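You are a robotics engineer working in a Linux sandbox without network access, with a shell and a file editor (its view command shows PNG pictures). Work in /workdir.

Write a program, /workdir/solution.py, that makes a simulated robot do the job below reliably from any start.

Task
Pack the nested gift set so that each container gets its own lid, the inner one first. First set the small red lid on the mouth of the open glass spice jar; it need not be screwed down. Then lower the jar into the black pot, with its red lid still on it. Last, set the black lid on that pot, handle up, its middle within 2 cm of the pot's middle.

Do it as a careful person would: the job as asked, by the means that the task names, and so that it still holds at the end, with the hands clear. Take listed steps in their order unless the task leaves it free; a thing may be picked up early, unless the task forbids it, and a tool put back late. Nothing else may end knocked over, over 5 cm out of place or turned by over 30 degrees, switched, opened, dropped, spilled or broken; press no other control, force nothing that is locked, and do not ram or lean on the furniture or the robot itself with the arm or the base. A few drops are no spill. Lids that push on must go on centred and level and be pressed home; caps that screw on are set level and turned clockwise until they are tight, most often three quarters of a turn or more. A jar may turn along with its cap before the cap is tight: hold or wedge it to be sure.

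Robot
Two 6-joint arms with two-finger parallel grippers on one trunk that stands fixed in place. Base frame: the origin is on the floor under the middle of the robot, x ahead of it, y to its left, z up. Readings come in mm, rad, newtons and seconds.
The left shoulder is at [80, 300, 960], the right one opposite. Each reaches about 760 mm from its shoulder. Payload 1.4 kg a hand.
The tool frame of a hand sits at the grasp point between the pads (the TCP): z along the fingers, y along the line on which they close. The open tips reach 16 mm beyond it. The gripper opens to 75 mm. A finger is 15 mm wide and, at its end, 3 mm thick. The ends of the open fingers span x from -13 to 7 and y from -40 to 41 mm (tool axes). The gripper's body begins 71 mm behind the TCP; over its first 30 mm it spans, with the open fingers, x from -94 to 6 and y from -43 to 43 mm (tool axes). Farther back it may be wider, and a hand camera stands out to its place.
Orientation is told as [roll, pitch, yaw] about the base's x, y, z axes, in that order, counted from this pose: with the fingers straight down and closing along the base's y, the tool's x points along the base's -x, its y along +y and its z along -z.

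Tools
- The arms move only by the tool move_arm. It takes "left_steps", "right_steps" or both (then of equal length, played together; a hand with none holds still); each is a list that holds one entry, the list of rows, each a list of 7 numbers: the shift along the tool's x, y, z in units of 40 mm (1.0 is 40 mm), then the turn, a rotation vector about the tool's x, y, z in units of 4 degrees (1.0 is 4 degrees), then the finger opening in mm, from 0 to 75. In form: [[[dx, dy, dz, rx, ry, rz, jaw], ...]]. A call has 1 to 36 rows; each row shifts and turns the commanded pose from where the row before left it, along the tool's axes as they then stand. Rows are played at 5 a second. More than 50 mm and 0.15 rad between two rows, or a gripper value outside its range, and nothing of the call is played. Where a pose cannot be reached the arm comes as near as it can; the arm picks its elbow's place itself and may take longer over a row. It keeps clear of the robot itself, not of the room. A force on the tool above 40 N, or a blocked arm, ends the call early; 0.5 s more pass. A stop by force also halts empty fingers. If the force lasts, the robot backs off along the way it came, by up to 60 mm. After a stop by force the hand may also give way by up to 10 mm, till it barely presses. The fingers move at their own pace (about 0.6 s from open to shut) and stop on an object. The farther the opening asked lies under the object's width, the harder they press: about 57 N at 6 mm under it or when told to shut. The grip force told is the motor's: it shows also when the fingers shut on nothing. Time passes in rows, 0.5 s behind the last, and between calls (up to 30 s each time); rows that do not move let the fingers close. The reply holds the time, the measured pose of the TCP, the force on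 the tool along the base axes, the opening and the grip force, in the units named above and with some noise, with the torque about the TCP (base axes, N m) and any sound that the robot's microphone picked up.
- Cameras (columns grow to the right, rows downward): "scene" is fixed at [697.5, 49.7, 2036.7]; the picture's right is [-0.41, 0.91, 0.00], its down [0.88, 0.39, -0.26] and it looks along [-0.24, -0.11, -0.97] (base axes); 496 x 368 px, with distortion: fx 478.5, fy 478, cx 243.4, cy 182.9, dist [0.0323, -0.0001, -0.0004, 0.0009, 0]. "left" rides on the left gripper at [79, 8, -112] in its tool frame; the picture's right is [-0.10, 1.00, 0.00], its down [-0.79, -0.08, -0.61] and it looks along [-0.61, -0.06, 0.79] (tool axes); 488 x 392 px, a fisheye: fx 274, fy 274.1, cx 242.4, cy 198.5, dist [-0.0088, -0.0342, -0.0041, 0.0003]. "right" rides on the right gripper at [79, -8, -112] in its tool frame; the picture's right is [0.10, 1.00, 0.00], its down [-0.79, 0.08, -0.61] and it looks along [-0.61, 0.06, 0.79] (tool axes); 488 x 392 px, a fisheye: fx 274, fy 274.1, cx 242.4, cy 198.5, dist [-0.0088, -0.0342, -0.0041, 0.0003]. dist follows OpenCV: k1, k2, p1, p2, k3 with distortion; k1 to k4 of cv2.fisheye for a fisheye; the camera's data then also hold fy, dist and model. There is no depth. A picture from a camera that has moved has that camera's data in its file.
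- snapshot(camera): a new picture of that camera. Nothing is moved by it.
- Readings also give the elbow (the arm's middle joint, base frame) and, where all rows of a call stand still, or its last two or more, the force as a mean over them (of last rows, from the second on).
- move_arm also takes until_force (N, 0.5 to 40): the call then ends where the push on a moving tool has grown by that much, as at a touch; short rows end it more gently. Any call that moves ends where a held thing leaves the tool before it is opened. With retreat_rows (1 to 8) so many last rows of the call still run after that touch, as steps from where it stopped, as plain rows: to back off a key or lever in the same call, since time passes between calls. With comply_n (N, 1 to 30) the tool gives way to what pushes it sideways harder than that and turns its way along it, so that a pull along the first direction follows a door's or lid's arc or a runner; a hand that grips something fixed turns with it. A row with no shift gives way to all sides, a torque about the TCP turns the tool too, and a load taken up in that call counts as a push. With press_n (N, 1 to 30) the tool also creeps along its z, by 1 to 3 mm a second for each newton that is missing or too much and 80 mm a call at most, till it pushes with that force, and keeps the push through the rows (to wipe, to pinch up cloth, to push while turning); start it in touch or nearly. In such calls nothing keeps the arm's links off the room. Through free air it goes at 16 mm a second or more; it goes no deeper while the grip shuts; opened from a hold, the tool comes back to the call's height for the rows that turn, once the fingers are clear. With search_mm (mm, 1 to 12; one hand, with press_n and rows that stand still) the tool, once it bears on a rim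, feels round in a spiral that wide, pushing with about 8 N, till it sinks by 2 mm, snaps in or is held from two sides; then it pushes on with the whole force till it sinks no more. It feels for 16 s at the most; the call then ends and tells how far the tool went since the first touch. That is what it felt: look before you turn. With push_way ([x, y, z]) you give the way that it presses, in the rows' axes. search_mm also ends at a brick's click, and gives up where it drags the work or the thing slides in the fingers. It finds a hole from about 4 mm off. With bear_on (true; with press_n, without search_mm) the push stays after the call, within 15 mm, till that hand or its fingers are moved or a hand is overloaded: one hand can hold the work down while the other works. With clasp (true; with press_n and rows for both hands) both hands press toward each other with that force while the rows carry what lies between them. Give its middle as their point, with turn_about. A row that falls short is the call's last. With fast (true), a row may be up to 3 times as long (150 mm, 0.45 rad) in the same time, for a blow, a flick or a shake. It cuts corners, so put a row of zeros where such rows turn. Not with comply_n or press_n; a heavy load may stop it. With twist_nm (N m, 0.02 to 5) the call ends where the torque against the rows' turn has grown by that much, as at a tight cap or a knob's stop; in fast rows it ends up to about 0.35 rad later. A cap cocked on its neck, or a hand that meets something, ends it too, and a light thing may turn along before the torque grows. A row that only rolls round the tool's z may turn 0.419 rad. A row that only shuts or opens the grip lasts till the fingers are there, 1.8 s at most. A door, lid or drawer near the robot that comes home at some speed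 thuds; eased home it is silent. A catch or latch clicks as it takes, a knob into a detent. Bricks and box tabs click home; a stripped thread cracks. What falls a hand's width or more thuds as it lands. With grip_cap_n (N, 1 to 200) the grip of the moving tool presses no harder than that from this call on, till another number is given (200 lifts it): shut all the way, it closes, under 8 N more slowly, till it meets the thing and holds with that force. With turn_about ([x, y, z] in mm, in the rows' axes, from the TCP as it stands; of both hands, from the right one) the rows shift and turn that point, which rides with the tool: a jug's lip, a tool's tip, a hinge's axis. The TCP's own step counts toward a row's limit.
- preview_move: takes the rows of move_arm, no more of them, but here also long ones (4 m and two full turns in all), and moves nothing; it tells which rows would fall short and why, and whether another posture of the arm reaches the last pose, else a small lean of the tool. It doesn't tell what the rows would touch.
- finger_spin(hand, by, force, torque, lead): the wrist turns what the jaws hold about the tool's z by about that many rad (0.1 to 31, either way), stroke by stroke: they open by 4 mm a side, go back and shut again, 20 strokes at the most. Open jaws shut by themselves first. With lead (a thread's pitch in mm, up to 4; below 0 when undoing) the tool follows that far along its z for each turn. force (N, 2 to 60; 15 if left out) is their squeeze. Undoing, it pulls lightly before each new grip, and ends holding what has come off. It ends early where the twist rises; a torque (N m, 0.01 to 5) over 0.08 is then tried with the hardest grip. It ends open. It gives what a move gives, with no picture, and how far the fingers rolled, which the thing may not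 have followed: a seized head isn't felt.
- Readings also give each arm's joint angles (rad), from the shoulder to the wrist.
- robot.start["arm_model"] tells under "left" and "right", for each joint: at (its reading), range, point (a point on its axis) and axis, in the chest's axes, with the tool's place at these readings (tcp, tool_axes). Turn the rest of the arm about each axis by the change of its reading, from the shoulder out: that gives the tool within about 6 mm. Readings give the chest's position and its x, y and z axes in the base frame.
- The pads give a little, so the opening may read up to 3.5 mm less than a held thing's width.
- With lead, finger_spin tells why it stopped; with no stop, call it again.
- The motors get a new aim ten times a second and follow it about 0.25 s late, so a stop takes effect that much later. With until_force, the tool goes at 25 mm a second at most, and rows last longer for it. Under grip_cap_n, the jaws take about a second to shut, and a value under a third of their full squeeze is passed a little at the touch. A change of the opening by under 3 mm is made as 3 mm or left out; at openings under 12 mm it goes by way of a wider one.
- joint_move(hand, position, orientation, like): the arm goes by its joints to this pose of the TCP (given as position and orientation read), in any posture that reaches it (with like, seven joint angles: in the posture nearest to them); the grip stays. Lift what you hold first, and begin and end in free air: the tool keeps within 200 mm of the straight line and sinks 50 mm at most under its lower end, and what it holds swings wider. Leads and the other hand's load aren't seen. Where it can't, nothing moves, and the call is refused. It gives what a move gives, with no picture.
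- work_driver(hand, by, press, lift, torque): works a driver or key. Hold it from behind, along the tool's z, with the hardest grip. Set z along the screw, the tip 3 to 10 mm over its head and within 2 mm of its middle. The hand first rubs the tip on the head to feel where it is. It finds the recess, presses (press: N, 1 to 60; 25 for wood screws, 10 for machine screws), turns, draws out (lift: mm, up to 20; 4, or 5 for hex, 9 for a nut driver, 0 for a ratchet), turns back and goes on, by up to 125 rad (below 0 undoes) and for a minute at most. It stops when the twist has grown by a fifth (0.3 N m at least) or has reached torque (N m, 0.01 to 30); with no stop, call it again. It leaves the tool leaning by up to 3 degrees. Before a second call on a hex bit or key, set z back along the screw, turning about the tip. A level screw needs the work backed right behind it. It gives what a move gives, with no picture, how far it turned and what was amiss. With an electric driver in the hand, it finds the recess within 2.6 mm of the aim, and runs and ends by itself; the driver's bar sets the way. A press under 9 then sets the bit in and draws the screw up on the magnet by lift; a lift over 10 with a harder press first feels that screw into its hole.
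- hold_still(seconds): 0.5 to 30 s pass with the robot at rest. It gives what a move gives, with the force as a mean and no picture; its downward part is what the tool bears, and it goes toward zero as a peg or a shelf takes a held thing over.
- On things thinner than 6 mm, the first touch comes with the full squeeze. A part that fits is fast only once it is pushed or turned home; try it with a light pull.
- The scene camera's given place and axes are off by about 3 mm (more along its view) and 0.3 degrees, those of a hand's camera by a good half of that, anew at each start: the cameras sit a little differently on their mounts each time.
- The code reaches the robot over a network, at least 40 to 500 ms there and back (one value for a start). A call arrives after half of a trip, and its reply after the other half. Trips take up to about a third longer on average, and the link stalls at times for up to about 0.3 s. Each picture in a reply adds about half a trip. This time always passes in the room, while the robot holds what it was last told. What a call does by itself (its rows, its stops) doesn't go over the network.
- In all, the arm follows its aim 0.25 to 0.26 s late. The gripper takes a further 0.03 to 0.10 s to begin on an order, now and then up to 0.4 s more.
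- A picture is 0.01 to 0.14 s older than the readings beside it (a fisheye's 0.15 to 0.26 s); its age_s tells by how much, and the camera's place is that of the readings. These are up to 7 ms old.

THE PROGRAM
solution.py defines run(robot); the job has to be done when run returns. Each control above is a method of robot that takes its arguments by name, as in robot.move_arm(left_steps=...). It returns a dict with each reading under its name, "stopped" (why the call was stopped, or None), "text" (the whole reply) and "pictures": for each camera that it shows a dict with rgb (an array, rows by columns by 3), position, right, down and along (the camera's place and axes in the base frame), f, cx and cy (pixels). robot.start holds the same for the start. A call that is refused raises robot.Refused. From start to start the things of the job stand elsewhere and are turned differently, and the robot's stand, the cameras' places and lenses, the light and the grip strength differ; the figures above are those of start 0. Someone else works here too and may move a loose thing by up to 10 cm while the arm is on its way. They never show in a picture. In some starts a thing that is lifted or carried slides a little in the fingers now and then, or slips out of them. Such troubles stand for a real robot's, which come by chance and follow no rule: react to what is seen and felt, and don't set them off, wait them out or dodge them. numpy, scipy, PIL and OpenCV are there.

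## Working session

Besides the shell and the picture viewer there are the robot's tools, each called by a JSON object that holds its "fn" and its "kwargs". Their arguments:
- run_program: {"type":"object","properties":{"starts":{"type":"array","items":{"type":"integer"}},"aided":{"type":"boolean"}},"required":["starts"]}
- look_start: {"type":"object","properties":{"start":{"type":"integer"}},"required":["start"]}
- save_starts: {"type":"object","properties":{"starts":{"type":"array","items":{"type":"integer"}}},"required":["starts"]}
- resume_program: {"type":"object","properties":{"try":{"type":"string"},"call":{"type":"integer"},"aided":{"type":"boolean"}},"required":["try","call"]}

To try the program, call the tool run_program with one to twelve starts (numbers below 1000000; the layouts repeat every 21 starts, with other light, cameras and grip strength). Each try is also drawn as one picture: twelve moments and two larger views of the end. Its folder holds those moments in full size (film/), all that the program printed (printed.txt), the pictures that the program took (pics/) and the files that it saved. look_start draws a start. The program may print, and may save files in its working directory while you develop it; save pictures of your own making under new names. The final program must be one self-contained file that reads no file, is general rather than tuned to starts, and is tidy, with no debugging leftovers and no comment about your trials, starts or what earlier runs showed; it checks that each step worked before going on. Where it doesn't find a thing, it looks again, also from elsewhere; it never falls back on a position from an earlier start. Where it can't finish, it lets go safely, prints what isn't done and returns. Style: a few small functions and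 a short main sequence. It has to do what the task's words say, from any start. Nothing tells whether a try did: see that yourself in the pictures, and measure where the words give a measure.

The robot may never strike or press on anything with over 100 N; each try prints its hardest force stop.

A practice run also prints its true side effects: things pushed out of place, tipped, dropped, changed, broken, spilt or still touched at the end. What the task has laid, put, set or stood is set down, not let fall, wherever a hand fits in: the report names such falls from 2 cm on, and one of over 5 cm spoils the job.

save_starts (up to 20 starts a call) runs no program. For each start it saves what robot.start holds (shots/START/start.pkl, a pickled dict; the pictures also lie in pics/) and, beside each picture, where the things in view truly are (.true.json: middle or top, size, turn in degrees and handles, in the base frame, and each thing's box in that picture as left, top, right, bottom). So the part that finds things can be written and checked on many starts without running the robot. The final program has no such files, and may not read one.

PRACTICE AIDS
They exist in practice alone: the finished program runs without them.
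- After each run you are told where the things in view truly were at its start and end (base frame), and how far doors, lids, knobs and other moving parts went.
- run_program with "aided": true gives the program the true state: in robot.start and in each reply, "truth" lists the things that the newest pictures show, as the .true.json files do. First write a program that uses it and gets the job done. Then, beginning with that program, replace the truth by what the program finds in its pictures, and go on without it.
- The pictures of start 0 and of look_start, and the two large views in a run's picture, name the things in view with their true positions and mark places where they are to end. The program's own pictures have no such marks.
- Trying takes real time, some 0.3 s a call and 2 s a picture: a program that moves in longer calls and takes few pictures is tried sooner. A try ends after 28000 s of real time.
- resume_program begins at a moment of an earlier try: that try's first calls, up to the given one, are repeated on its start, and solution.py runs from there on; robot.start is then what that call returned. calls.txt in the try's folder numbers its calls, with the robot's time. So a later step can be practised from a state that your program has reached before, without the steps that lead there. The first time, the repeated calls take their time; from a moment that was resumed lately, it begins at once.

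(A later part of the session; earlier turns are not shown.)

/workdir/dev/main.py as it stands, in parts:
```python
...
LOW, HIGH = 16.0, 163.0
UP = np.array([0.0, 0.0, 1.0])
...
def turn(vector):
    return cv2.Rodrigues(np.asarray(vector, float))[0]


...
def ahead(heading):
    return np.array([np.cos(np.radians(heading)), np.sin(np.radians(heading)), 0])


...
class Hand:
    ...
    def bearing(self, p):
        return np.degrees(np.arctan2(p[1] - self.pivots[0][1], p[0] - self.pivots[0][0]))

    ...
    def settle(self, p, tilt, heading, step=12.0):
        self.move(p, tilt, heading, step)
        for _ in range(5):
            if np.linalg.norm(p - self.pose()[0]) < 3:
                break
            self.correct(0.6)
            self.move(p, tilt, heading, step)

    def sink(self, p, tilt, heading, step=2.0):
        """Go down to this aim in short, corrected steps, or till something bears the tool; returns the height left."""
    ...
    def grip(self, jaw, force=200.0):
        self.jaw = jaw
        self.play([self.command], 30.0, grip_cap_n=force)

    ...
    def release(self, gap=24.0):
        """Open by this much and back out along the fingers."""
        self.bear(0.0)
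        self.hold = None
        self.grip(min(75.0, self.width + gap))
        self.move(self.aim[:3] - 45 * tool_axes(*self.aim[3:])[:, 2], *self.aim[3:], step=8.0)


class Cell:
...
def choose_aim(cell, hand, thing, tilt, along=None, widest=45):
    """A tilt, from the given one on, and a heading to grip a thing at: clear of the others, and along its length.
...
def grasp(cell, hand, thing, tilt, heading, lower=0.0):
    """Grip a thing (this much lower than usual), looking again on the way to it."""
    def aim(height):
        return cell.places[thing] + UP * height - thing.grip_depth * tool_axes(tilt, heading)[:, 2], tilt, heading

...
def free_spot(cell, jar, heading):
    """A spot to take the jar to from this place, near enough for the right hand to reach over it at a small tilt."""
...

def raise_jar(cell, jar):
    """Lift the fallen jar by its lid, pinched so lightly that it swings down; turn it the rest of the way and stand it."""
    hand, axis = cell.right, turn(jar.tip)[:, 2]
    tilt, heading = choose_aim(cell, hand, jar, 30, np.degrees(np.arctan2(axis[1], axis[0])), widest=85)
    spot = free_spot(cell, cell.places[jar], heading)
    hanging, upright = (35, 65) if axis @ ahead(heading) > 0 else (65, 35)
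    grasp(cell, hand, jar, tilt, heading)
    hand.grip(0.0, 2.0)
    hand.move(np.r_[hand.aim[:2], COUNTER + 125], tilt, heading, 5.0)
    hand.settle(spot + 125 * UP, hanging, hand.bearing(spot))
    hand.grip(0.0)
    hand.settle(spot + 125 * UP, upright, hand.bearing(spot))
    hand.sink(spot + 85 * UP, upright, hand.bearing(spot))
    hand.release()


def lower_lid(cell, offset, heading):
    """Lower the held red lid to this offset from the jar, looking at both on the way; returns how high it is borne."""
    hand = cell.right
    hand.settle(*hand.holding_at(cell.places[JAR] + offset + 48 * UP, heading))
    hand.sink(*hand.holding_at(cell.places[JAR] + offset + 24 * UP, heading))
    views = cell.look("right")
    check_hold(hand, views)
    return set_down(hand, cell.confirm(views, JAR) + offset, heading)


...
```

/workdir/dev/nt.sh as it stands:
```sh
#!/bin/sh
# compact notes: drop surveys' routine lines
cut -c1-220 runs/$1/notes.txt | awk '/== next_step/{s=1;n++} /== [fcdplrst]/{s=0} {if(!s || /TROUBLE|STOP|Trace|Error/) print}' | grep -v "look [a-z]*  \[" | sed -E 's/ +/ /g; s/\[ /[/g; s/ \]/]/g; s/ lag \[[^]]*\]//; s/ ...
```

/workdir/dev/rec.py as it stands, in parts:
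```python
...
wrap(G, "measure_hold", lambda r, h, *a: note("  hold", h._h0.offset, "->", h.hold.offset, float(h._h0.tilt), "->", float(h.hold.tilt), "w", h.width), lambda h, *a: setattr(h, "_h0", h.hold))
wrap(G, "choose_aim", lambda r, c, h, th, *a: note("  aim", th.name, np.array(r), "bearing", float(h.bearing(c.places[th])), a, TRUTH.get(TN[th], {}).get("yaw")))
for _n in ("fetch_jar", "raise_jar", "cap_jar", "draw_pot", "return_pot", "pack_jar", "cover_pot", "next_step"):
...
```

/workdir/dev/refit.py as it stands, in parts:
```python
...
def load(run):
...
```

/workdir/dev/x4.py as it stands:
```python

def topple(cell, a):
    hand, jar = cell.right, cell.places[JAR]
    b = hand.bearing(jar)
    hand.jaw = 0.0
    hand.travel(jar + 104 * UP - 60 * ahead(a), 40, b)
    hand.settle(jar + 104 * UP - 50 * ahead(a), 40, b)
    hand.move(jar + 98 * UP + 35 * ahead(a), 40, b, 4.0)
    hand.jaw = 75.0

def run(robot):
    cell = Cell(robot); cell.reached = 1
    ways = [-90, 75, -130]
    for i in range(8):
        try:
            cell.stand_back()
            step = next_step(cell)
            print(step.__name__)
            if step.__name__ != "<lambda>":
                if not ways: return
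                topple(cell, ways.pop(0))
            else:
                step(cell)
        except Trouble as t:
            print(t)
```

{"fn": "resume_program", "kwargs": {"try": "021_start66", "call": 243, "aided": true}}

```text
start 66: the program crashed; ended at 331 s after 9 calls; force stops 0; side effects: spice paprika was dropped, not set down; picture: runs/029_start66/film.png
truly, at the start (base frame, mm): lid middle [510.0, -270.0, 923.0], turned -90.0 degrees; paprika jar middle [669.0, -261.0, 964.0], turned -142.0 degrees; black pot middle [493.0, -15.0, 983.0], turned -2.0 degrees; black pot lid middle [547.0, 324.0, 949.0], turned -62.0 degrees
truly, at the end (base frame, mm): lid middle [676.0, -402.0, 936.0], turned -99.0 degrees; paprika jar middle [629.0, -395.0, 936.0], turned -99.0 degrees; black pot middle [493.0, -15.0, 983.0], turned -2.0 degrees; black pot lid middle [547.0, 324.0, 949.0], turned -62.0 degrees
<lambda>
Traceback (most recent call last):
  File "solution.py", line 913, in run
    _run(Recorder(robot))
    ~~~~^^^^^^^^^^^^^^^^^
  File "solution.py", line 840, in run
    step(cell)
    ~~~~^^^^^^
  File "solution.py", line 785, in <lambda>
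    return lambda cell: raise_jar(cell, fallen)
                        ~~~~~~~~~^^^^^^^^^^^^^^
  File "solution.py", line 878, in g
    r = f(*a, **k)
  File "solution.py", line 662, in raise_jar
    tilt, heading = choose_aim(cell, hand, jar, 30, np.degrees(np.arctan2(axis[1], axis[0])), widest=85)
                    ~~~~~~~~~~^^^^^^^^^^^^^^^^^^^^^^^^^^^^^^^^^^^^^^^^^^^^^^^^^^^^^^^^^^^^^^^^^^^^^^^^^^
  File "solution.py", line 879, in g
    if after: after(r, *a, **k)
              ~~~~~^^^^^^^^^^^^
TypeError: <lambda>() got an unexpected keyword argument 'widest'
```

```bash
cd /workdir; sed -i 's/lambda r, c, h, th, \*a: note("  aim"/lambda r, c, h, th, *a, **k: note("  aim"/' dev/rec.py; cat dev/main.py dev/x4.py dev/rec.py > solution.py
```

```text
(no output)
```

{"fn": "resume_program", "kwargs": {"try": "021_start66", "call": 243, "aided": true}}

```text
start 66: the program ran to its end; ended at 887 s after 394 calls; force stops 0; side effects: spice paprika/cap on the floor; spice paprika broken; spilled 37 ml or g; spice paprika was dropped, not set down; something was spilt; picture: runs/030_start66/film.png
truly, at the start (base frame, mm): lid middle [510.0, -270.0, 923.0], turned -90.0 degrees; paprika jar middle [669.0, -261.0, 964.0], turned -142.0 degrees; black pot middle [493.0, -15.0, 983.0], turned -2.0 degrees; black pot lid middle [547.0, 324.0, 949.0], turned -62.0 degrees
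truly, at the end (base frame, mm): lid middle [411.0, -201.0, 936.0], turned -14.0 degrees; paprika jar middle [399.0, -247.0, 936.0], turned -14.0 degrees; black pot middle [493.0, -15.0, 983.0], turned -2.0 degrees; black pot lid middle [547.0, 324.0, 949.0], turned -62.0 degrees; white enamel bowl middle [738.0, -548.0, 953.0], turned -86.0 degrees; lemon middle [690.0, -710.0, 942.0], turned -60.0 degrees; peeled shrimp middle [918.0, -544.0, 933.0]; peeled shrimp middle [937.0, -509.0, 927.0]; peeled shrimp middle [898.0, -574.0, 927.0]
<lambda>
<lambda>
the right arm stopped short: stopped in row 14 (right hand): the held thing left the tool; the commanded pose is now the measured one
<lambda>
pack_jar
<lambda>
the right arm stopped short: stopped in row 1 (right hand): the held thing left the tool; the commanded pose is now the measured one
<lambda>
the right arm stopped short: stopped in row 10 (right hand): the held thing left the tool; the commanded pose is now the measured one
<lambda>
pack_jar
```

```bash
cd /workdir; sh dev/nt.sh 030_start66 | grep -v "fit\|settle" | cut -c1-150; python - <<'E'
import pickle,sys,numpy as np
L,F=pickle.load(open(f'runs/030_start66/log.pkl','rb'))
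last=None
for i,(tag,r) in enumerate(L):
    if 'right_position' in r and tag!='snap':
        t=[(t['centre'],t.get('tilt')) for t in r.get('truth',[]) if t['name']=='lid']
        key=(np.array(t[0][0]),t[0][1],r['right_gripper_force'],r['right_gripper_width']) if t else None
        if key and (last is None or np.linalg.norm(key[0]-last[0])>12 or abs(key[1]-last[1])>5 or abs(key[2]-last[2])>10):
            print(i,r['right_position'],np.degrees(r['right_orientation']).round(),r['right_gripper_width'],r['right_gripper_force'],t); last=key
E
```

```text
[6] == raise_jar
[6] aim fallen jar [45.9 -8.6] bearing -8.56 (30, np.float64(-5.999999999999999)) -99.00
[43] sink [45.9 -8.6] miss [2.3 1.4 -0.4] tilt 45.94 -0.42
[44] grip right 0.00 -> 37.60
[45] grip right 0.00 -> 38.40
[51] grip right 0.00 -> 37.60
[80] sink [65. -3.] miss [3.4 -0.7 25.4] tilt 65.00 25.38
[81] grip right 61.20 -> 61.60
[88] == raise_jar
[88] aim fallen jar [30. -5.9] bearing -20.86 (30, np.float64(174.00000000000003)) -96.00
[124] sink [30. -5.9] miss [-0.3 -0.3 0.5] tilt 30.00 0.50
[125] grip right 0.00 -> 38.00
[126] grip right 0.00 -> 38.80
[127] RELAXED right 23.20 0.10
[127] STOP stopped in row 14 (right hand): held thing left the tool; the commanded pose is now the measured one clock: 496.3 | left_position: [299.9, 
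[127] TROUBLE right arm stopped short: stopped in row 14 (right hand): the held thing left the tool; the commanded pose is now the measured one
[127] == let_go right
[128] grip right 47.20 -> 47.10
[135] == raise_jar
[135] aim fallen jar [30. -7.6] bearing -22.62 (30, np.float64(174.00000000000003)) -96.00
[171] sink [30. -7.6] miss [0.3 -0.6 0.7] tilt 30.00 0.68
[172] grip right 0.00 -> 38.00
[173] grip right 0.00 -> 38.80
[180] grip right 0.00 -> 37.60
[198] sink [35. -12.] miss [-0.1 0.2 22.6] tilt 35.00 22.56
[199] grip right 61.60 -> 61.60
[220] == raise_jar
[220] aim fallen jar [52. -64.5] bearing -19.46 (30, np.float64(-90.0)) 179.00
[247] sink [52. -64.5] miss [0.2 1.7 1.] tilt 52.03 1.00
[248] grip right 0.00 -> 40.30
[249] grip right 0.00 -> 41.00
[251] RELAXED right 40.30 0.90
[253] RELAXED right 28.50 0.00
[253] STOP stopped in row 1 (right hand): held thing left the tool; the commanded pose is now the measured one clock: 685.8 | left_position: [300.0, 2
[253] TROUBLE right arm stopped short: stopped in row 1 (right hand): the held thing left the tool; the commanded pose is now the measured one
[253] == let_go right
[254] grip right 52.50 -> 52.40
[261] == raise_jar
[261] aim fallen jar [30. 1.3] bearing -13.71 (30, np.float64(180.0)) 91.00
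[297] sink [30. 1.3] miss [0.7 -0.5 0.8] tilt 30.00 0.75
[298] grip right 0.00 -> 37.60
[299] grip right 0.00 -> 38.40
[301] RELAXED right 15.60 0.10
[301] STOP stopped in row 10 (right hand): held thing left the tool; the commanded pose is now the measured one clock: 754.9 | left_position: [300.0, 
[301] TROUBLE right arm stopped short: stopped in row 10 (right hand): the held thing left the tool; the commanded pose is now the measured one
[301] == let_go right
[302] grip right 39.60 -> 39.10
[309] == raise_jar
[309] aim fallen jar [30. -6.2] bearing -11.17 (30, np.float64(-5.999999999999999)) 84.00
[345] sink [30. -6.2] miss [0.2 0.1 -0.3] tilt 30.00 -0.33
[346] grip right 0.00 -> 38.40
[347] grip right 0.00 -> 38.80
[352] grip right 0.00 -> 38.00
[376] sink [65. -6.] miss [1.5 -0.2 17.6] tilt 65.00 17.63
[377] grip right 62.00 -> 61.90
0 [297.4, -297.0, 1169.8] [ -0. -38.   9.] 74.9 0.1 [([676.0, -402.0, 936.0], 90)]
44 [682.2, -409.5, 965.5] [  3. -52. -12.] 37.6 53.5 [([676.0, -401.0, 935.0], 90)]
45 [682.2, -409.7, 965.6] [  3. -52. -12.] 38.4 6.4 [([676.0, -401.0, 935.0], 90)]
46 [676.4, -410.1, 1044.5] [  3. -54. -12.] 38.4 4.3 [([670.0, -402.0, 1003.0], 35)]
47 [554.3, -340.7, 1048.2] [  3. -39.  -6.] 38.4 3.9 [([549.0, -338.0, 1013.0], 15)]
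51 [554.0, -337.1, 1059.1] [  2. -40.  -6.] 37.6 49.1 [([549.0, -334.0, 1024.0], 13)]
52 [548.4, -336.4, 1066.9] [  5. -69.  -8.] 37.6 48.5 [([561.0, -334.0, 1023.0], 16)]
62 [547.9, -334.8, 1054.7] [  6. -72.  -8.] 37.6 49.1 [([563.0, -333.0, 1011.0], 19)]
81 [550.9, -337.0, 1050.0] [  6. -72.  -8.] 61.6 0.0 [([481.0, -346.0, 934.0], 92)]
82 [508.8, -333.7, 1056.2] [  5. -71.  -8.] 61.6 0.0 [([470.0, -457.0, 936.0], 90)]
125 [468.6, -473.2, 953.2] [ -0. -35.  -7.] 38.0 53.9 [([469.0, -463.0, 936.0], 90)]
126 [468.6, -472.7, 953.1] [ -0. -35.  -7.] 38.8 6.1 [([469.0, -463.0, 936.0], 90)]
127 [466.5, -472.0, 1000.2] [  0. -34.  -7.] 23.2 0.1 [([460.0, -474.0, 936.0], 90)]
172 [458.7, -484.8, 953.4] [ -0. -35.  -9.] 38.0 53.7 [([460.0, -473.0, 936.0], 90)]
173 [458.7, -484.9, 953.4] [  0. -35.  -9.] 38.8 5.6 [([460.0, -473.0, 936.0], 90)]
174 [453.8, -482.0, 1046.9] [  1. -34.  -9.] 38.4 2.7 [([449.0, -469.0, 1026.0], 23)]
175 [529.0, -416.1, 1050.4] [  4. -68. -16.] 38.4 4.1 [([533.0, -411.0, 1013.0], 12)]
180 [531.4, -413.0, 1063.0] [  5. -69. -17.] 37.6 49.4 [([536.0, -408.0, 1024.0], 13)]
181 [538.6, -413.7, 1068.4] [  3. -42. -14.] 37.6 48.8 [([529.0, -406.0, 1042.0], 14)]
183 [538.0, -414.6, 1056.1] [  3. -41. -15.] 37.6 49.2 [([528.0, -406.0, 1030.0], 15)]
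189 [538.8, -415.6, 1040.4] [  2. -40. -14.] 37.6 49.2 [([529.0, -407.0, 1015.0], 16)]
199 [539.4, -414.9, 1031.3] [  2. -41. -14.] 61.6 0.1 [([499.0, -398.0, 1012.0], 3)]
207 [301.2, -310.5, 1185.5] [  1. -44.   7.] 0.0 41.5 [([504.0, -399.0, 1011.0], 0)]
214 [501.1, -440.9, 1036.3] [  2. -46. -14.] 0.0 41.7 [([632.0, -509.0, 936.0], 90)]
215 [503.0, -441.8, 1161.0] [  2. -46. -14.] 74.5 0.1 [([635.0, -509.0, 936.0], 90)]
248 [635.2, -516.0, 956.7] [  9. -54. -73.] 40.3 54.1 [([629.0, -503.0, 936.0], 90)]
249 [635.3, -515.6, 960.0] [  9. -54. -73.] 41.0 5.8 [([629.0, -503.0, 939.0], 88)]
250 [639.0, -514.4, 1025.9] [ 11. -62. -75.] 40.7 4.1 [([635.0, -503.0, 999.0], 40)]
251 [534.8, -466.4, 1033.6] [  3. -40. -21.] 40.3 0.9 [([528.0, -453.0, 1009.0], 24)]
253 [526.2, -469.1, 1059.7] [  2. -41. -21.] 28.5 0.0 [([427.0, -433.0, 936.0], 90)]
254 [526.7, -468.3, 1059.4] [  2. -41. -21.] 52.4 0.0 [([426.0, -397.0, 936.0], 90)]
298 [425.7, -404.2, 953.4] [  0. -35.   0.] 37.6 53.2 [([426.0, -395.0, 936.0], 90)]
299 [425.8, -403.6, 953.8] [  0. -35.   0.] 38.4 6.0 [([426.0, -395.0, 936.0], 90)]
300 [421.4, -403.7, 1045.2] [  1. -34.  -0.] 38.4 5.9 [([420.0, -394.0, 1027.0], 81)]
301 [499.7, -395.3, 1056.9] [  2. -58.  -7.] 15.6 0.1 [([456.0, -384.0, 936.0], 90)]
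346 [453.7, -390.1, 952.3] [  1. -35.  -8.] 38.4 53.7 [([456.0, -383.0, 936.0], 90)]
347 [453.7, -390.1, 952.4] [  1. -35.  -8.] 38.8 6.7 [([456.0, -383.0, 936.0], 90)]
348 [451.6, -388.9, 1046.6] [  2. -34.  -8.] 38.8 5.1 [([454.0, -383.0, 1026.0], 42)]
349 [543.9, -361.9, 1049.2] [  3. -39.  -9.] 38.8 4.6 [([547.0, -359.0, 1026.0], 35)]
352 [548.6, -361.5, 1053.0] [  2. -40.  -8.] 38.0 50.3 [([552.0, -359.0, 1030.0], 34)]
353 [541.8, -361.1, 1050.1] [  4. -67. -10.] 38.0 50.2 [([556.0, -359.0, 1020.0], 6)]
377 [539.6, -359.4, 1040.6] [  5. -72. -10.] 61.9 0.1 [([553.0, -359.0, 1011.0], 0)]
385 [302.2, -307.4, 1186.0] [  1. -43.   6.] 0.0 36.1 [([553.0, -359.0, 1011.0], 0)]
391 [565.0, -330.1, 1036.5] [  4. -46. -10.] 0.0 36.5 [([432.0, -206.0, 936.0], 90)]
```

View /workdir/runs/030_start66/film.png

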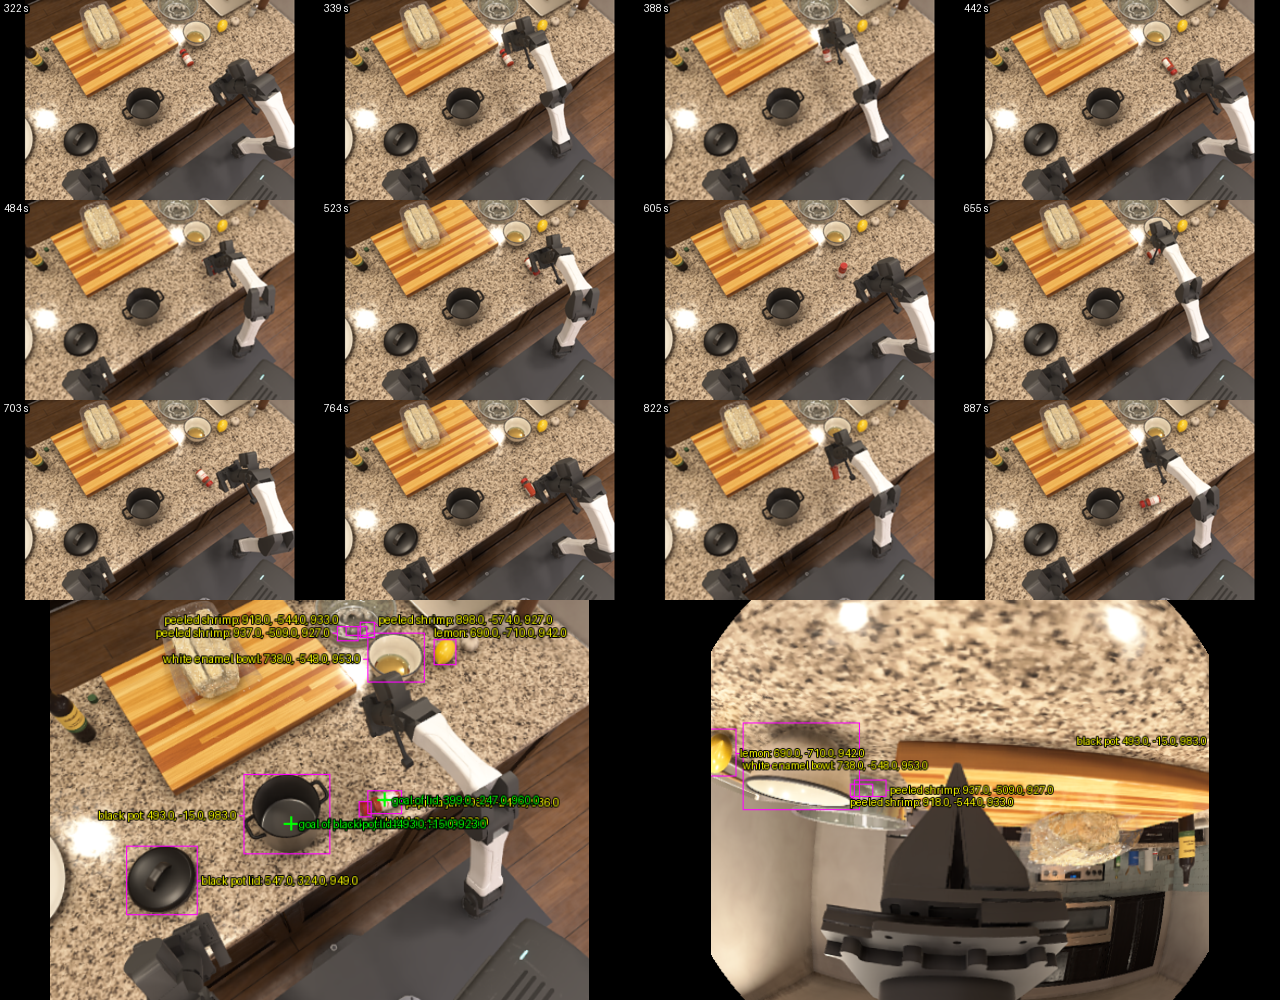

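```bash
cd /workdir; python - <<'E'
s=open('dev/main.py').read()
a=s.index('def raise_jar('); b=s.index('def lower_lid(')
new='''def raise_jar(cell, jar):
    """Take the fallen jar by its lid to a free spot and stand it up there.

    It pivots halfway up in a light pinch, with its bottom on the counter; the wrist turns it the rest of the way."""
    hand, axis = cell.right, turn(jar.tip)[:, 2]
    tilt, heading = choose_aim(cell, hand, jar, 30, np.degrees(np.arctan2(axis[1], axis[0])), widest=85)
    spot = free_spot(cell, cell.places[jar], heading)
    halfway, upright = (32, 76) if axis @ ahead(heading) > 0 else (76, 32)
    grasp(cell, hand, jar, tilt, heading)
    hand.settle(hand.aim[:3] + LOW * UP, tilt, heading, 5.0)
    heading = hand.bearing(spot)
    hand.settle(np.r_[spot[:2], hand.aim[2]], tilt, heading)
    hand.grip(0.0, 2.0)
    hand.settle(spot + 88 * UP, halfway, heading, 5.0)
    hand.grip(0.0)
    hand.settle(spot + 122 * UP, upright, heading)
    hand.sink(spot + 88 * UP, upright, heading)
    hand.release()


'''
s=s[:a]+new+s[b:]
open('dev/main.py','w').write(s)
E
cat > dev/tr2.py <<'E'
import pickle,sys,numpy as np
L,F=pickle.load(open(f'runs/{sys.argv[1]}/log.pkl','rb'))
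last=None
for i,(tag,r) in enumerate(L):
    if 'right_position' in r and tag!='snap':
        t=[(t['centre'],t.get('tilt')) for t in r.get('truth',[]) if t['name']=='lid']
        key=(np.array(t[0][0]),t[0][1],r['right_gripper_force'],r['right_gripper_width']) if t else None
        if key and (last is None or np.linalg.norm(key[0]-last[0])>25 or abs(key[1]-last[1])>5 or abs(key[2]-last[2])>10):
            print(i,round(r['right_position'][2]),round(np.degrees(r['right_orientation'][1])),r['right_gripper_width'],r['right_gripper_force'],*t[0]); last=key
E
cat dev/main.py dev/x4.py dev/rec.py > solution.py
```

```text
(no output)
```

{"fn": "resume_program", "kwargs": {"try": "021_start66", "call": 243, "aided": true}}

```text
start 66: the program ran to its end; ended at 647 s after 220 calls; force stops 0; side effects: spice paprika/cap on the floor; spice paprika broken; spilled 37 ml or g; something was spilt; picture: runs/031_start66/film.png
truly, at the start (base frame, mm): lid middle [510.0, -270.0, 923.0], turned -90.0 degrees; paprika jar middle [669.0, -261.0, 964.0], turned -142.0 degrees; black pot middle [493.0, -15.0, 983.0], turned -2.0 degrees; black pot lid middle [547.0, 324.0, 949.0], turned -62.0 degrees
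truly, at the end (base frame, mm): paprika jar middle [10209.0, -29027.0, -59984.0], turned 44.0 degrees; black pot middle [493.0, -15.0, 983.0], turned -2.0 degrees; black pot lid middle [547.0, 324.0, 949.0], turned -62.0 degrees
<lambda>
pack_jar
<lambda>
pack_jar
the red lid isn't to be seen
the red lid isn't to be seen
the red lid isn't to be seen
the red lid isn't to be seen
```

```bash
cd /workdir; sh dev/nt.sh 031_start66 | grep  "aim\|TROUBLE" | cut -c1-110; python dev/tr2.py 031_start66
```

```text
[6] aim fallen jar [45.9 -8.6] bearing -8.56 (30, np.float64(-5.999999999999999)) -99.00
[106] aim fallen jar [47.3 -70.4] bearing -15.40 (30, np.float64(-96.0)) 173.00
[190] TROUBLE red lid isn't to be seen
[199] TROUBLE red lid isn't to be seen
[208] TROUBLE red lid isn't to be seen
[217] TROUBLE red lid isn't to be seen
0 1170 -38 74.9 0.1 [676.0, -402.0, 936.0] 90
45 955 -51 37.6 53.4 [676.0, -401.0, 935.0] 90
49 959 -49 37.6 53.8 [556.0, -336.0, 939.0] 93
51 962 -50 38.4 4.9 [554.0, -336.0, 942.0] 86
52 1023 -38 38.4 5.3 [548.0, -334.0, 1001.0] 39
58 1018 -39 38.0 50.4 [557.0, -334.0, 997.0] 43
59 1046 -79 38.0 50.2 [556.0, -334.0, 1012.0] 4
85 1045 -82 61.9 0.1 [560.0, -334.0, 1011.0] 0
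93 1185 -44 0.0 41.3 [560.0, -334.0, 1011.0] 0
100 1041 -46 0.0 42.1 [600.0, -456.0, 936.0] 90
101 1151 -50 74.9 0.1 [606.0, -457.0, 936.0] 90
135 953 -48 40.7 54.2 [608.0, -453.0, 935.0] 91
138 976 -51 40.7 53.5 [528.0, -458.0, 950.0] 92
141 987 -53 41.0 2.1 [530.0, -459.0, 961.0] 74
142 1028 -39 39.5 6.1 [529.0, -458.0, 1000.0] 40
146 1019 -39 39.5 6.4 [532.0, -459.0, 990.0] 50
148 1017 -39 38.8 49.6 [529.0, -458.0, 989.0] 52
149 1050 -79 38.8 49.6 [531.0, -458.0, 1011.0] 19
170 1050 -83 62.7 0.1 [525.0, -444.0, 1012.0] 2
178 1186 -43 0.0 40.7 [526.0, -440.0, 1011.0] 0
184 1034 -45 0.0 41.0 [392.0, -286.0, 936.0] 90
185 1156 -47 74.5 0.0 [31.0, -255.0, 20.0] 83
```

```bash
cd /workdir; cp dev/main.py dev/main_v5.py; cat dev/main.py dev/rec.py > solution.py
```

```text
(no output)
```

{"fn": "run_program", "kwargs": {"starts": [75,127,128,130,133,135,139,142,144,145,146,147], "aided": true}}

```text
start 75: the program ran to its end; ended at 466 s after 371 calls; force stops 0; side effects: none; picture: runs/032_start75/film.png
truly, at the start (base frame, mm): lid middle [560.0, -270.0, 923.0], turned -90.0 degrees; paprika jar middle [667.0, -164.0, 964.0], turned 34.0 degrees; black pot middle [473.0, -84.0, 983.0], turned -69.0 degrees; black pot lid middle [645.0, 254.0, 949.0], turned 67.0 degrees
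truly, at the end (base frame, mm): black pot middle [473.0, -84.0, 983.0], turned -69.0 degrees; black pot lid middle [472.0, -86.0, 1085.0], turned -43.0 degrees

start 127: the program ran to its end; ended at 410 s after 395 calls; force stops 0; side effects: none; picture: runs/032_start127/film.png
truly, at the start (base frame, mm): lid middle [510.0, -270.0, 923.0], turned -90.0 degrees; paprika jar middle [635.0, -165.0, 964.0], turned -174.0 degrees; black pot middle [433.0, -41.0, 983.0], turned -6.0 degrees; black pot lid middle [560.0, 241.0, 949.0], turned -39.0 degrees
truly, at the end (base frame, mm): black pot middle [433.0, -41.0, 983.0], turned -6.0 degrees; black pot lid middle [433.0, -43.0, 1084.0], turned -43.0 degrees

start 128: the program ran to its end; ended at 349 s after 378 calls; force stops 0; side effects: none; picture: runs/032_start128/film.png
truly, at the start (base frame, mm): lid middle [510.0, -270.0, 923.0], turned -90.0 degrees; paprika jar middle [650.0, -195.0, 964.0], turned -142.0 degrees; black pot middle [465.0, -69.0, 983.0], turned 127.0 degrees; black pot lid middle [431.0, 226.0, 949.0], turned -135.0 degrees
truly, at the end (base frame, mm): black pot middle [514.0, -48.0, 983.0], turned 129.0 degrees; black pot lid middle [513.0, -46.0, 1081.0], turned 142.0 degrees

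start 130: the program ran to its end; ended at 447 s after 402 calls; force stops 0; side effects: none; picture: runs/032_start130/film.png
truly, at the start (base frame, mm): lid middle [510.0, -270.0, 923.0], turned -90.0 degrees; paprika jar middle [635.0, -188.0, 964.0], turned 123.0 degrees; black pot middle [472.0, 16.0, 983.0], turned -150.0 degrees; black pot lid middle [597.0, 299.0, 949.0], turned 1.0 degrees
truly, at the end (base frame, mm): black pot middle [472.0, 16.0, 983.0], turned -150.0 degrees; black pot lid middle [473.0, 15.0, 1081.0], turned -35.0 degrees

start 133: the program ran to its end; ended at 438 s after 454 calls; force stops 0; side effects: none; picture: runs/032_start133/film.png
truly, at the start (base frame, mm): lid middle [510.0, -220.0, 923.0], turned -90.0 degrees; paprika jar middle [586.0, -282.0, 964.0], turned -10.0 degrees; black pot middle [434.0, -29.0, 983.0], turned -113.0 degrees; black pot lid middle [564.0, 308.0, 949.0], turned 177.0 degrees
truly, at the end (base frame, mm): black pot middle [434.0, -29.0, 983.0], turned -113.0 degrees; black pot lid middle [433.0, -29.0, 1081.0], turned 138.0 degrees
Trouble: the left arm stopped short: stopped in row 6 (left hand): the held thing left the tool; the commanded pose is now the measured one.

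start 135: the program ran to its end; ended at 483 s after 447 calls; force stops 0; side effects: none; picture: runs/032_start135/film.png
truly, at the start (base frame, mm): lid middle [510.0, -270.0, 923.0], turned -90.0 degrees; paprika jar middle [605.0, -333.0, 964.0], turned 151.0 degrees; black pot middle [563.0, -70.0, 983.0], turned -167.0 degrees; black pot lid middle [549.0, 270.0, 949.0], turned -158.0 degrees
truly, at the end (base frame, mm): black pot middle [563.0, -70.0, 983.0], turned -167.0 degrees; black pot lid middle [562.0, -68.0, 1081.0], turned 145.0 degrees

start 139: the program ran to its end; ended at 563 s after 470 calls; force stops 0; side effects: none; picture: runs/032_start139/film.png
truly, at the start (base frame, mm): lid middle [510.0, -270.0, 923.0], turned -90.0 degrees; paprika jar middle [693.0, -126.0, 964.0], turned -176.0 degrees; black pot middle [448.0, -115.0, 983.0], turned -64.0 degrees; black pot lid middle [507.0, 226.0, 949.0], turned 161.0 degrees
truly, at the end (base frame, mm): black pot middle [448.0, -116.0, 983.0], turned -64.0 degrees; black pot lid middle [449.0, -118.0, 1081.0], turned 133.0 degrees
Trouble: the left arm stopped short: stopped in row 6 (left hand): the held thing left the tool; the commanded pose is now the measured one.

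start 142: the program ran to its end; ended at 474 s after 468 calls; force stops 0; side effects: none; picture: runs/032_start142/film.png
truly, at the start (base frame, mm): lid middle [510.0, -170.0, 923.0], turned -90.0 degrees; paprika jar middle [620.0, -166.0, 964.0], turned -161.0 degrees; black pot middle [453.0, -1.0, 983.0], turned 1.0 degrees; black pot lid middle [528.0, 359.0, 949.0], turned 38.0 degrees
truly, at the end (base frame, mm): black pot middle [453.0, -1.0, 983.0], turned 1.0 degrees; black pot lid middle [453.0, -3.0, 1084.0], turned -38.0 degrees
Trouble: the black lid isn't where it was.
Trouble: the left arm stopped short: stopped in row 5 (left hand): the held thing left the tool; the commanded pose is now the measured one.

start 144: the program ran to its end; ended at 531 s after 395 calls; force stops 0; side effects: none; picture: runs/032_start144/film.png
truly, at the start (base frame, mm): lid middle [560.0, -320.0, 923.0], turned -90.0 degrees; paprika jar middle [608.0, -211.0, 964.0], turned 138.0 degrees; black pot middle [485.0, -11.0, 983.0], turned 95.0 degrees; black pot lid middle [558.0, 309.0, 949.0], turned -158.0 degrees
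truly, at the end (base frame, mm): black pot middle [485.0, -11.0, 983.0], turned 95.0 degrees; black pot lid middle [485.0, -13.0, 1085.0], turned 144.0 degrees
Trouble: the jar doesn't get down onto the counter.

start 145: the program ran to its end; ended at 409 s after 420 calls; force stops 0; side effects: none; picture: runs/032_start145/film.png
truly, at the start (base frame, mm): lid middle [510.0, -270.0, 923.0], turned -90.0 degrees; paprika jar middle [565.0, -339.0, 964.0], turned -118.0 degrees; black pot middle [616.0, 33.0, 983.0], turned 172.0 degrees; black pot lid middle [539.0, 325.0, 949.0], turned -19.0 degrees
truly, at the end (base frame, mm): black pot middle [592.0, 19.0, 983.0], turned 169.0 degrees; black pot lid middle [591.0, 17.0, 1084.0], turned -28.0 degrees
Trouble: the left arm stopped short: stopped in row 3 (left hand): the held thing left the tool; the commanded pose is now the measured one.

start 146: the program ran to its end; ended at 498 s after 422 calls; force stops 0; side effects: none; picture: runs/032_start146/film.png
truly, at the start (base frame, mm): lid middle [560.0, -220.0, 923.0], turned -90.0 degrees; paprika jar middle [698.0, -144.0, 964.0], turned 128.0 degrees; black pot middle [469.0, -3.0, 983.0], turned 143.0 degrees; black pot lid middle [530.0, 395.0, 949.0], turned -106.0 degrees
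truly, at the end (base frame, mm): black pot middle [469.0, -3.0, 983.0], turned 143.0 degrees; black pot lid middle [469.0, -4.0, 1081.0], turned 143.0 degrees
Trouble: the black lid isn't where it was.

start 147: the program ran to its end; ended at 668 s after 507 calls; force stops 0; side effects: none; picture: runs/032_start147/film.png
truly, at the start (base frame, mm): lid middle [510.0, -270.0, 923.0], turned -90.0 degrees; paprika jar middle [660.0, -295.0, 964.0], turned 3.0 degrees; black pot middle [596.0, 0.0, 983.0], turned 175.0 degrees; black pot lid middle [570.0, 275.0, 949.0], turned -20.0 degrees
truly, at the end (base frame, mm): black pot middle [564.0, -13.0, 983.0], turned 171.0 degrees; black pot lid middle [563.0, -14.0, 1084.0], turned -31.0 degrees
Trouble: the left arm stopped short: stopped in row 1 (left hand): the held thing left the tool; the commanded pose is now the measured one.
```

```bash
cd /workdir; cat > dev/bl.py <<'E'
import pickle,sys,numpy as np
for run in sys.argv[1:]:
    L,F=pickle.load(open(f'runs/{run}/log.pkl','rb'))
    print('==',run); last=None
    for i,(tag,r) in enumerate(L):
        if 'left_position' in r and tag!='snap':
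            t=[(t['centre'],t.get('tilt'),t.get('yaw')) for t in r.get('truth',[]) if t['name']=='black pot lid']
            if not t: continue
            key=(np.array(t[0][0]),t[0][1],r['left_gripper_force'],r['left_gripper_width'])
            if last is None or np.linalg.norm(key[0]-last[0])>25 or abs(key[1]-last[1])>4 or abs(key[2]-last[2])>8 or r['stopped']:
                print(i,round(r['clock']),np.round(r['left_position']),round(np.degrees(r['left_orientation'][1])),r['left_gripper_width'],r['left_gripper_force'],*t[0],(r['stopped'] or '')[:20]); last=key
E
python dev/bl.py 032_start133 032_start139 032_start142 032_start145 032_start147
```

```text
== 032_start133
0 0 [ 306.  298. 1034.] 0 74.9 0.1 [564.0, 308.0, 949.0] 0 177.0 
345 328 [561. 310. 981.] -46 11.8 55.1 [564.0, 308.0, 949.0] 0 180.0 
355 336 [ 577.  310. 1066.] -51 0.0 40.4 [564.0, 312.0, 949.0] 0 -179.0 stopped in row 6 (le
357 338 [ 577.  310. 1066.] -51 23.9 0.1 [564.0, 312.0, 949.0] 0 -179.0 
396 376 [562. 314. 977.] -46 11.8 55.2 [564.0, 312.0, 949.0] 0 -179.0 
406 387 [ 561.  312. 1152.] -48 11.8 55.1 [564.0, 311.0, 1122.0] 3 -179.0 
407 395 [ 4.420e+02 -1.000e+00  1.149e+03] -46 11.8 55.2 [444.0, -2.0, 1118.0] 1 141.0 
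408 396 [ 431.  -25. 1152.] -47 11.8 55.1 [433.0, -26.0, 1120.0] 1 138.0 
427 412 [ 435.  -30. 1123.] -45 11.8 55.6 [436.0, -30.0, 1090.0] 2 138.0 
447 430 [ 430.  -27. 1108.] -46 35.7 0.0 [434.0, -30.0, 1081.0] 0 138.0 
== 032_start139
0 0 [ 306.  303. 1034.] 0 74.9 0.0 [507.0, 226.0, 949.0] 0 161.0 
350 416 [504. 222. 986.] -59 11.7 54.8 [506.0, 224.0, 949.0] 0 161.0 
362 430 [ 518.  221. 1088.] -67 0.0 38.8 [510.0, 225.0, 949.0] 0 162.0 stopped in row 6 (le
364 433 [ 518.  221. 1088.] -67 23.9 0.1 [510.0, 225.0, 949.0] 0 162.0 
403 478 [506. 222. 984.] -58 11.7 55.2 [509.0, 224.0, 949.0] 0 161.0 
413 492 [ 501.  224. 1170.] -58 11.7 54.6 [504.0, 225.0, 1127.0] 2 170.0 
415 501 [ 441. -117. 1167.] -61 11.7 55.1 [446.0, -114.0, 1118.0] 4 134.0 
437 524 [ 444. -121. 1141.] -57 11.7 54.3 [447.0, -118.0, 1093.0] 1 133.0 
463 553 [ 454. -135. 1110.] -60 35.6 0.1 [449.0, -118.0, 1081.0] 0 133.0 
== 032_start142
0 0 [ 305.  300. 1034.] 0 75.0 0.1 [528.0, 359.0, 949.0] 0 38.0 
328 333 [ 494.  332. 1020.] -44 75.0 0.2 [455.0, 343.0, 949.0] 0 38.0 
370 374 [451. 342. 973.] -45 11.7 56.8 [454.0, 343.0, 949.0] 0 40.0 
381 383 [ 465.  345. 1049.] -48 0.0 44.3 [456.0, 341.0, 949.0] 0 36.0 stopped in row 5 (le
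383 385 [ 464.  346. 1050.] -49 24.0 0.1 [456.0, 341.0, 949.0] 0 36.0 
420 422 [452. 340. 973.] -45 11.7 57.1 [456.0, 341.0, 949.0] 0 35.0 
430 432 [ 450.  338. 1145.] -43 11.4 57.3 [450.0, 337.0, 1118.0] 2 6.0 
431 440 [ 456.    6. 1145.] -46 11.4 56.8 [452.0, 2.0, 1115.0] 1 -37.0 
450 456 [4.60e+02 1.00e+00 1.12e+03] -44 11.4 57.0 [455.0, -4.0, 1090.0] 1 -38.0 
461 467 [ 457.    2. 1114.] -45 35.4 0.0 [453.0, -3.0, 1084.0] 2 -38.0 
== 032_start145
0 0 [ 305.  302. 1033.] 0 75.0 0.0 [539.0, 325.0, 949.0] 0 -19.0 
326 316 [544. 322. 970.] -63 11.7 58.2 [539.0, 324.0, 949.0] 0 -18.0 
331 321 [ 552.  324. 1002.] -66 0.0 44.3 [537.0, 326.0, 949.0] 0 -17.0 stopped in row 3 (le
333 324 [ 552.  323. 1003.] -66 24.1 0.1 [537.0, 326.0, 949.0] 0 -17.0 
370 357 [543. 322. 971.] -63 11.6 57.9 [537.0, 324.0, 949.0] 0 -13.0 
383 370 [ 536.  324. 1164.] -64 11.6 57.9 [530.0, 326.0, 1140.0] 1 2.0 
387 380 [ 599.   14. 1147.] -66 11.6 58.1 [595.0, 15.0, 1121.0] 3 -28.0 
403 391 [ 600.   15. 1119.] -62 11.6 58.0 [594.0, 14.0, 1092.0] 2 -29.0 
413 401 [ 597.   18. 1109.] -63 35.6 0.0 [591.0, 17.0, 1084.0] 2 -28.0 
== 032_start147
0 0 [ 306.  300. 1033.] 0 75.1 0.0 [570.0, 275.0, 949.0] 0 -20.0 
402 530 [573. 272. 974.] -61 11.5 56.7 [569.0, 273.0, 949.0] 0 -16.0 
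407 537 [581. 272. 998.] -63 12.4 0.0 [567.0, 273.0, 949.0] 0 -16.0 
408 538 [ 585.  271. 1013.] -65 0.0 42.9 [567.0, 273.0, 949.0] 0 -16.0 stopped in row 1 (le
410 541 [ 585.  270. 1013.] -65 23.9 0.1 [567.0, 273.0, 949.0] 0 -16.0 
449 589 [569. 272. 972.] -62 11.7 56.8 [567.0, 271.0, 949.0] 0 -16.0 
461 606 [ 564.  271. 1166.] -61 11.7 57.1 [562.0, 272.0, 1142.0] 1 -3.0 
464 615 [ 566.  -17. 1155.] -66 11.7 57.3 [566.0, -19.0, 1130.0] 3 -31.0 
484 637 [ 564.  -12. 1131.] -65 11.7 57.3 [562.0, -16.0, 1104.0] 2 -32.0 
500 657 [ 563.  -11. 1112.] -65 35.6 0.0 [563.0, -14.0, 1084.0] 2 -31.0 
```

```bash
cd /workdir; python - <<'E'
import pickle,sys,numpy as np
for s in (128,):
    L,F=pickle.load(open(f'runs/032_start{s}/log.pkl','rb')); last=None
    for i,(tag,r) in enumerate(L):
        t=[t['centre'] for t in r.get('truth',[]) if t['name']=='black pot']
        if t and (last is None or np.linalg.norm(np.subtract(t[0],last))>2): print(i,tag,r.get('clock'),t[0],r.get('right_position'),r.get('left_position')); last=t[0]
print()
for s in (75, 127, 128, 130, 133, 135, 139, 142, 144, 145, 146, 147):
    L,F=pickle.load(open(f'runs/032_start{s}/log.pkl','rb')); T={}
    for i,(tag,r) in enumerate(L):
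        for t in r.get('truth',[]): T[t['name']]=(i,t['centre'],t.get('tilt'))
    print(s,T['lid'],T['paprika jar'][2],T['black pot lid'][2],len(L))
E
sh dev/nt.sh 032_start144 | sed -n 1,32p | cut -c1-170
```

```text
0 start 0.0 [465.0, -69.0, 983.0] [238.4, -460.8, 1034.0] [306.2, 302.7, 1033.2]
12 move_arm 16.5 [514.0, -48.0, 983.0] [561.7, -219.6, 1069.1] [299.1, 299.8, 1168.8]

75 (370, [491.0, -75.0, 1017.0], 0) 0 2 372
127 (394, [447.0, -31.0, 1017.0], 0) 0 2 396
128 (377, [525.0, -39.0, 1017.0], 0) 0 0 379
130 (401, [488.0, 26.0, 1017.0], 0) 0 0 403
133 (453, [447.0, -18.0, 1017.0], 0) 0 0 455
135 (446, [583.0, -65.0, 1017.0], 0) 0 0 448
139 (469, [462.0, -109.0, 1017.0], 0) 0 0 471
142 (467, [469.0, 12.0, 1017.0], 0) 0 2 469
144 (394, [499.0, -3.0, 1017.0], 0) 0 2 396
145 (419, [610.0, 28.0, 1017.0], 0) 0 2 421
146 (421, [487.0, 10.0, 1017.0], 0) 0 0 423
147 (506, [586.0, -2.0, 1017.0], 0) 0 2 508
[9] == fetch_jar
[9] aim jar [37.6 9.7] bearing 9.73 (35,) 138.00
[13] fit jar 1 [607.7 -206.6 914.] q 0.86 | err [-0.3 4.4 -0.]
[16] settle [37.6 9.7] miss [-0.9 -0.8 2.1] tilt 40.04 
[17] fit jar 1 [608.3 -207.1 914.] q 0.76 | err [0.3 3.9 -0.]
[54] sink [37.6 9.7] miss [-0.7 -0.4 -0.8] tilt 37.58 -0.75
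[55] grip right 0.00 -> 41.80
[56] fit jar 1 [607.7 -203.3 914.] q 0.56 | err [0.7 4.7 -0.]
[59] settle [37.1 9.7] miss [-0.2 -0.3 -1.3] tilt 37.14 
[60] fit jar 1 [606.3 -202.9 928.] lean [1.9 -0.7] q 0.69 | err [2. 4.5 -1.] tilt 1
[60] hold [29.5 3.7 45.3] -> [29.7 4.1 45.8] 37.14 -> 38.25 w 41.80
[62] settle [38.3 12.] miss [1.4 -1. -2.4] tilt 38.25 
[71] sink [38.3 12.] miss [-0.1 0. 21.2] tilt 38.25 21.19
[71] TROUBLE jar doesn't get down onto the counter
[71] == let_go right
[72] fit jar 1 [547.5 -201.6 914.7] lean [-0.5 -1.3] q 0.63 | err [2. 3.3 -0.3] tilt 3
[72] hold [29.7 4.1 45.8] -> [33. 3. 59.1] 38.25 -> 38.40 w 41.80
[83] sink [38.4 12.] miss [1.5 1.6 7.9] tilt 38.40 7.89
[84] grip right 65.80 -> 65.90
[91] == cap_jar
[91] aim red lid [33. -1.9] bearing -1.85 (33,) -90.00
[95] fit red lid 1 [559.2 -315.9 914.2] q 1.00 | err [-0.8 4.1 0.2]
[97] settle [33. -1.9] miss [-1.5 -0.6 2.4] tilt 33.00 
[98] fit red lid 1 [559.7 -315.9 914.] q 0.99 | err [-0.3 4.1 -0.]
[114] sink [33. -1.9] miss [-0.2 -0.4 -1.3] tilt 33.00 -1.28
[115] grip right 0.00 -> 38.20
[116] fit red lid 1 [559.8 -310.5 914.] q 0.99 | err [-0.2 4.5 -0.]
[118] settle [33. -1.9] miss [-0.7 -0.4 -0.7] tilt 32.98 
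[119] fit red lid 1 [558.9 -310.6 928.9] lean [0.3 0.3] q 1.00 | err [-0. 4.5 -0.1]
[119] hold [6.1 3.2 14.6] -> [6.2 3.2 14.6] 32.98 -> 32.86 w 38.20
[120] settle [32.9 -1.9] miss [-0.1 -0.2 2.8] tilt 35.10 
[121] settle [32.9 11.5] miss [0.3 0.5 -0.2] tilt 32.86 
```

```bash
cd /workdir; awk 'length>120{print FILENAME":"NR": "length": "$0}' dev/main.py; python -m pyflakes dev/main.py 2>&1 | head
```

```text
dev/main.py:25: 122: Thing = namedtuple("Thing", "name shade profile bands span height width grip_height grip_depth tip", defaults=[(0, 0, 0)])
dev/main.py:29: 124: BLACK_LID = Thing("the black lid", "dark", ((79.7, 1.4), (82.1, 19.8), (77.2, 30), (40, 40)), ((0, 33),), 83, 70, 12, 62, 3)
dev/main.py:31: 133: FALLEN_JAR = Thing("the fallen jar", "red", ((21.2, -94), (21, -24), (19.2, 8)), ((-96, -89), (-43, -25), (-9, 9)), 97, 22, 38, 0, 6)
dev/main.py:99: 128:         other = (blur(self.light, 2.5) < 0.5) | (np.abs(warm - np.log(stone[0] / stone[2])) > 0.3) | (blur(self.red, 1.5) > 0.2)
dev/main.py:192: 123:             ring = np.r_[np.c_[r * np.cos(a), r * np.sin(a), lo + 0 * a], np.c_[-r * np.cos(a), r * np.sin(a), hi + 0 * a],
dev/main.py:201: 121:     """Points of a thing, in its own frame, that lie on its outline in a view, and the outward normals in the picture."""
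dev/main.py:276: 132:         self.home, self.limits, self.pivots, self.axes = (np.array(model[k])[self.JOINTS] for k in ("at", "range", "point", "axis"))
dev/main.py:642: 123:         return apart(spot, jar) + 10 * crowding - 300 * (sample(cell.scene.bare, around) * cell.scene.shows(around)).mean()
python3.13: No module named pyflakes
```

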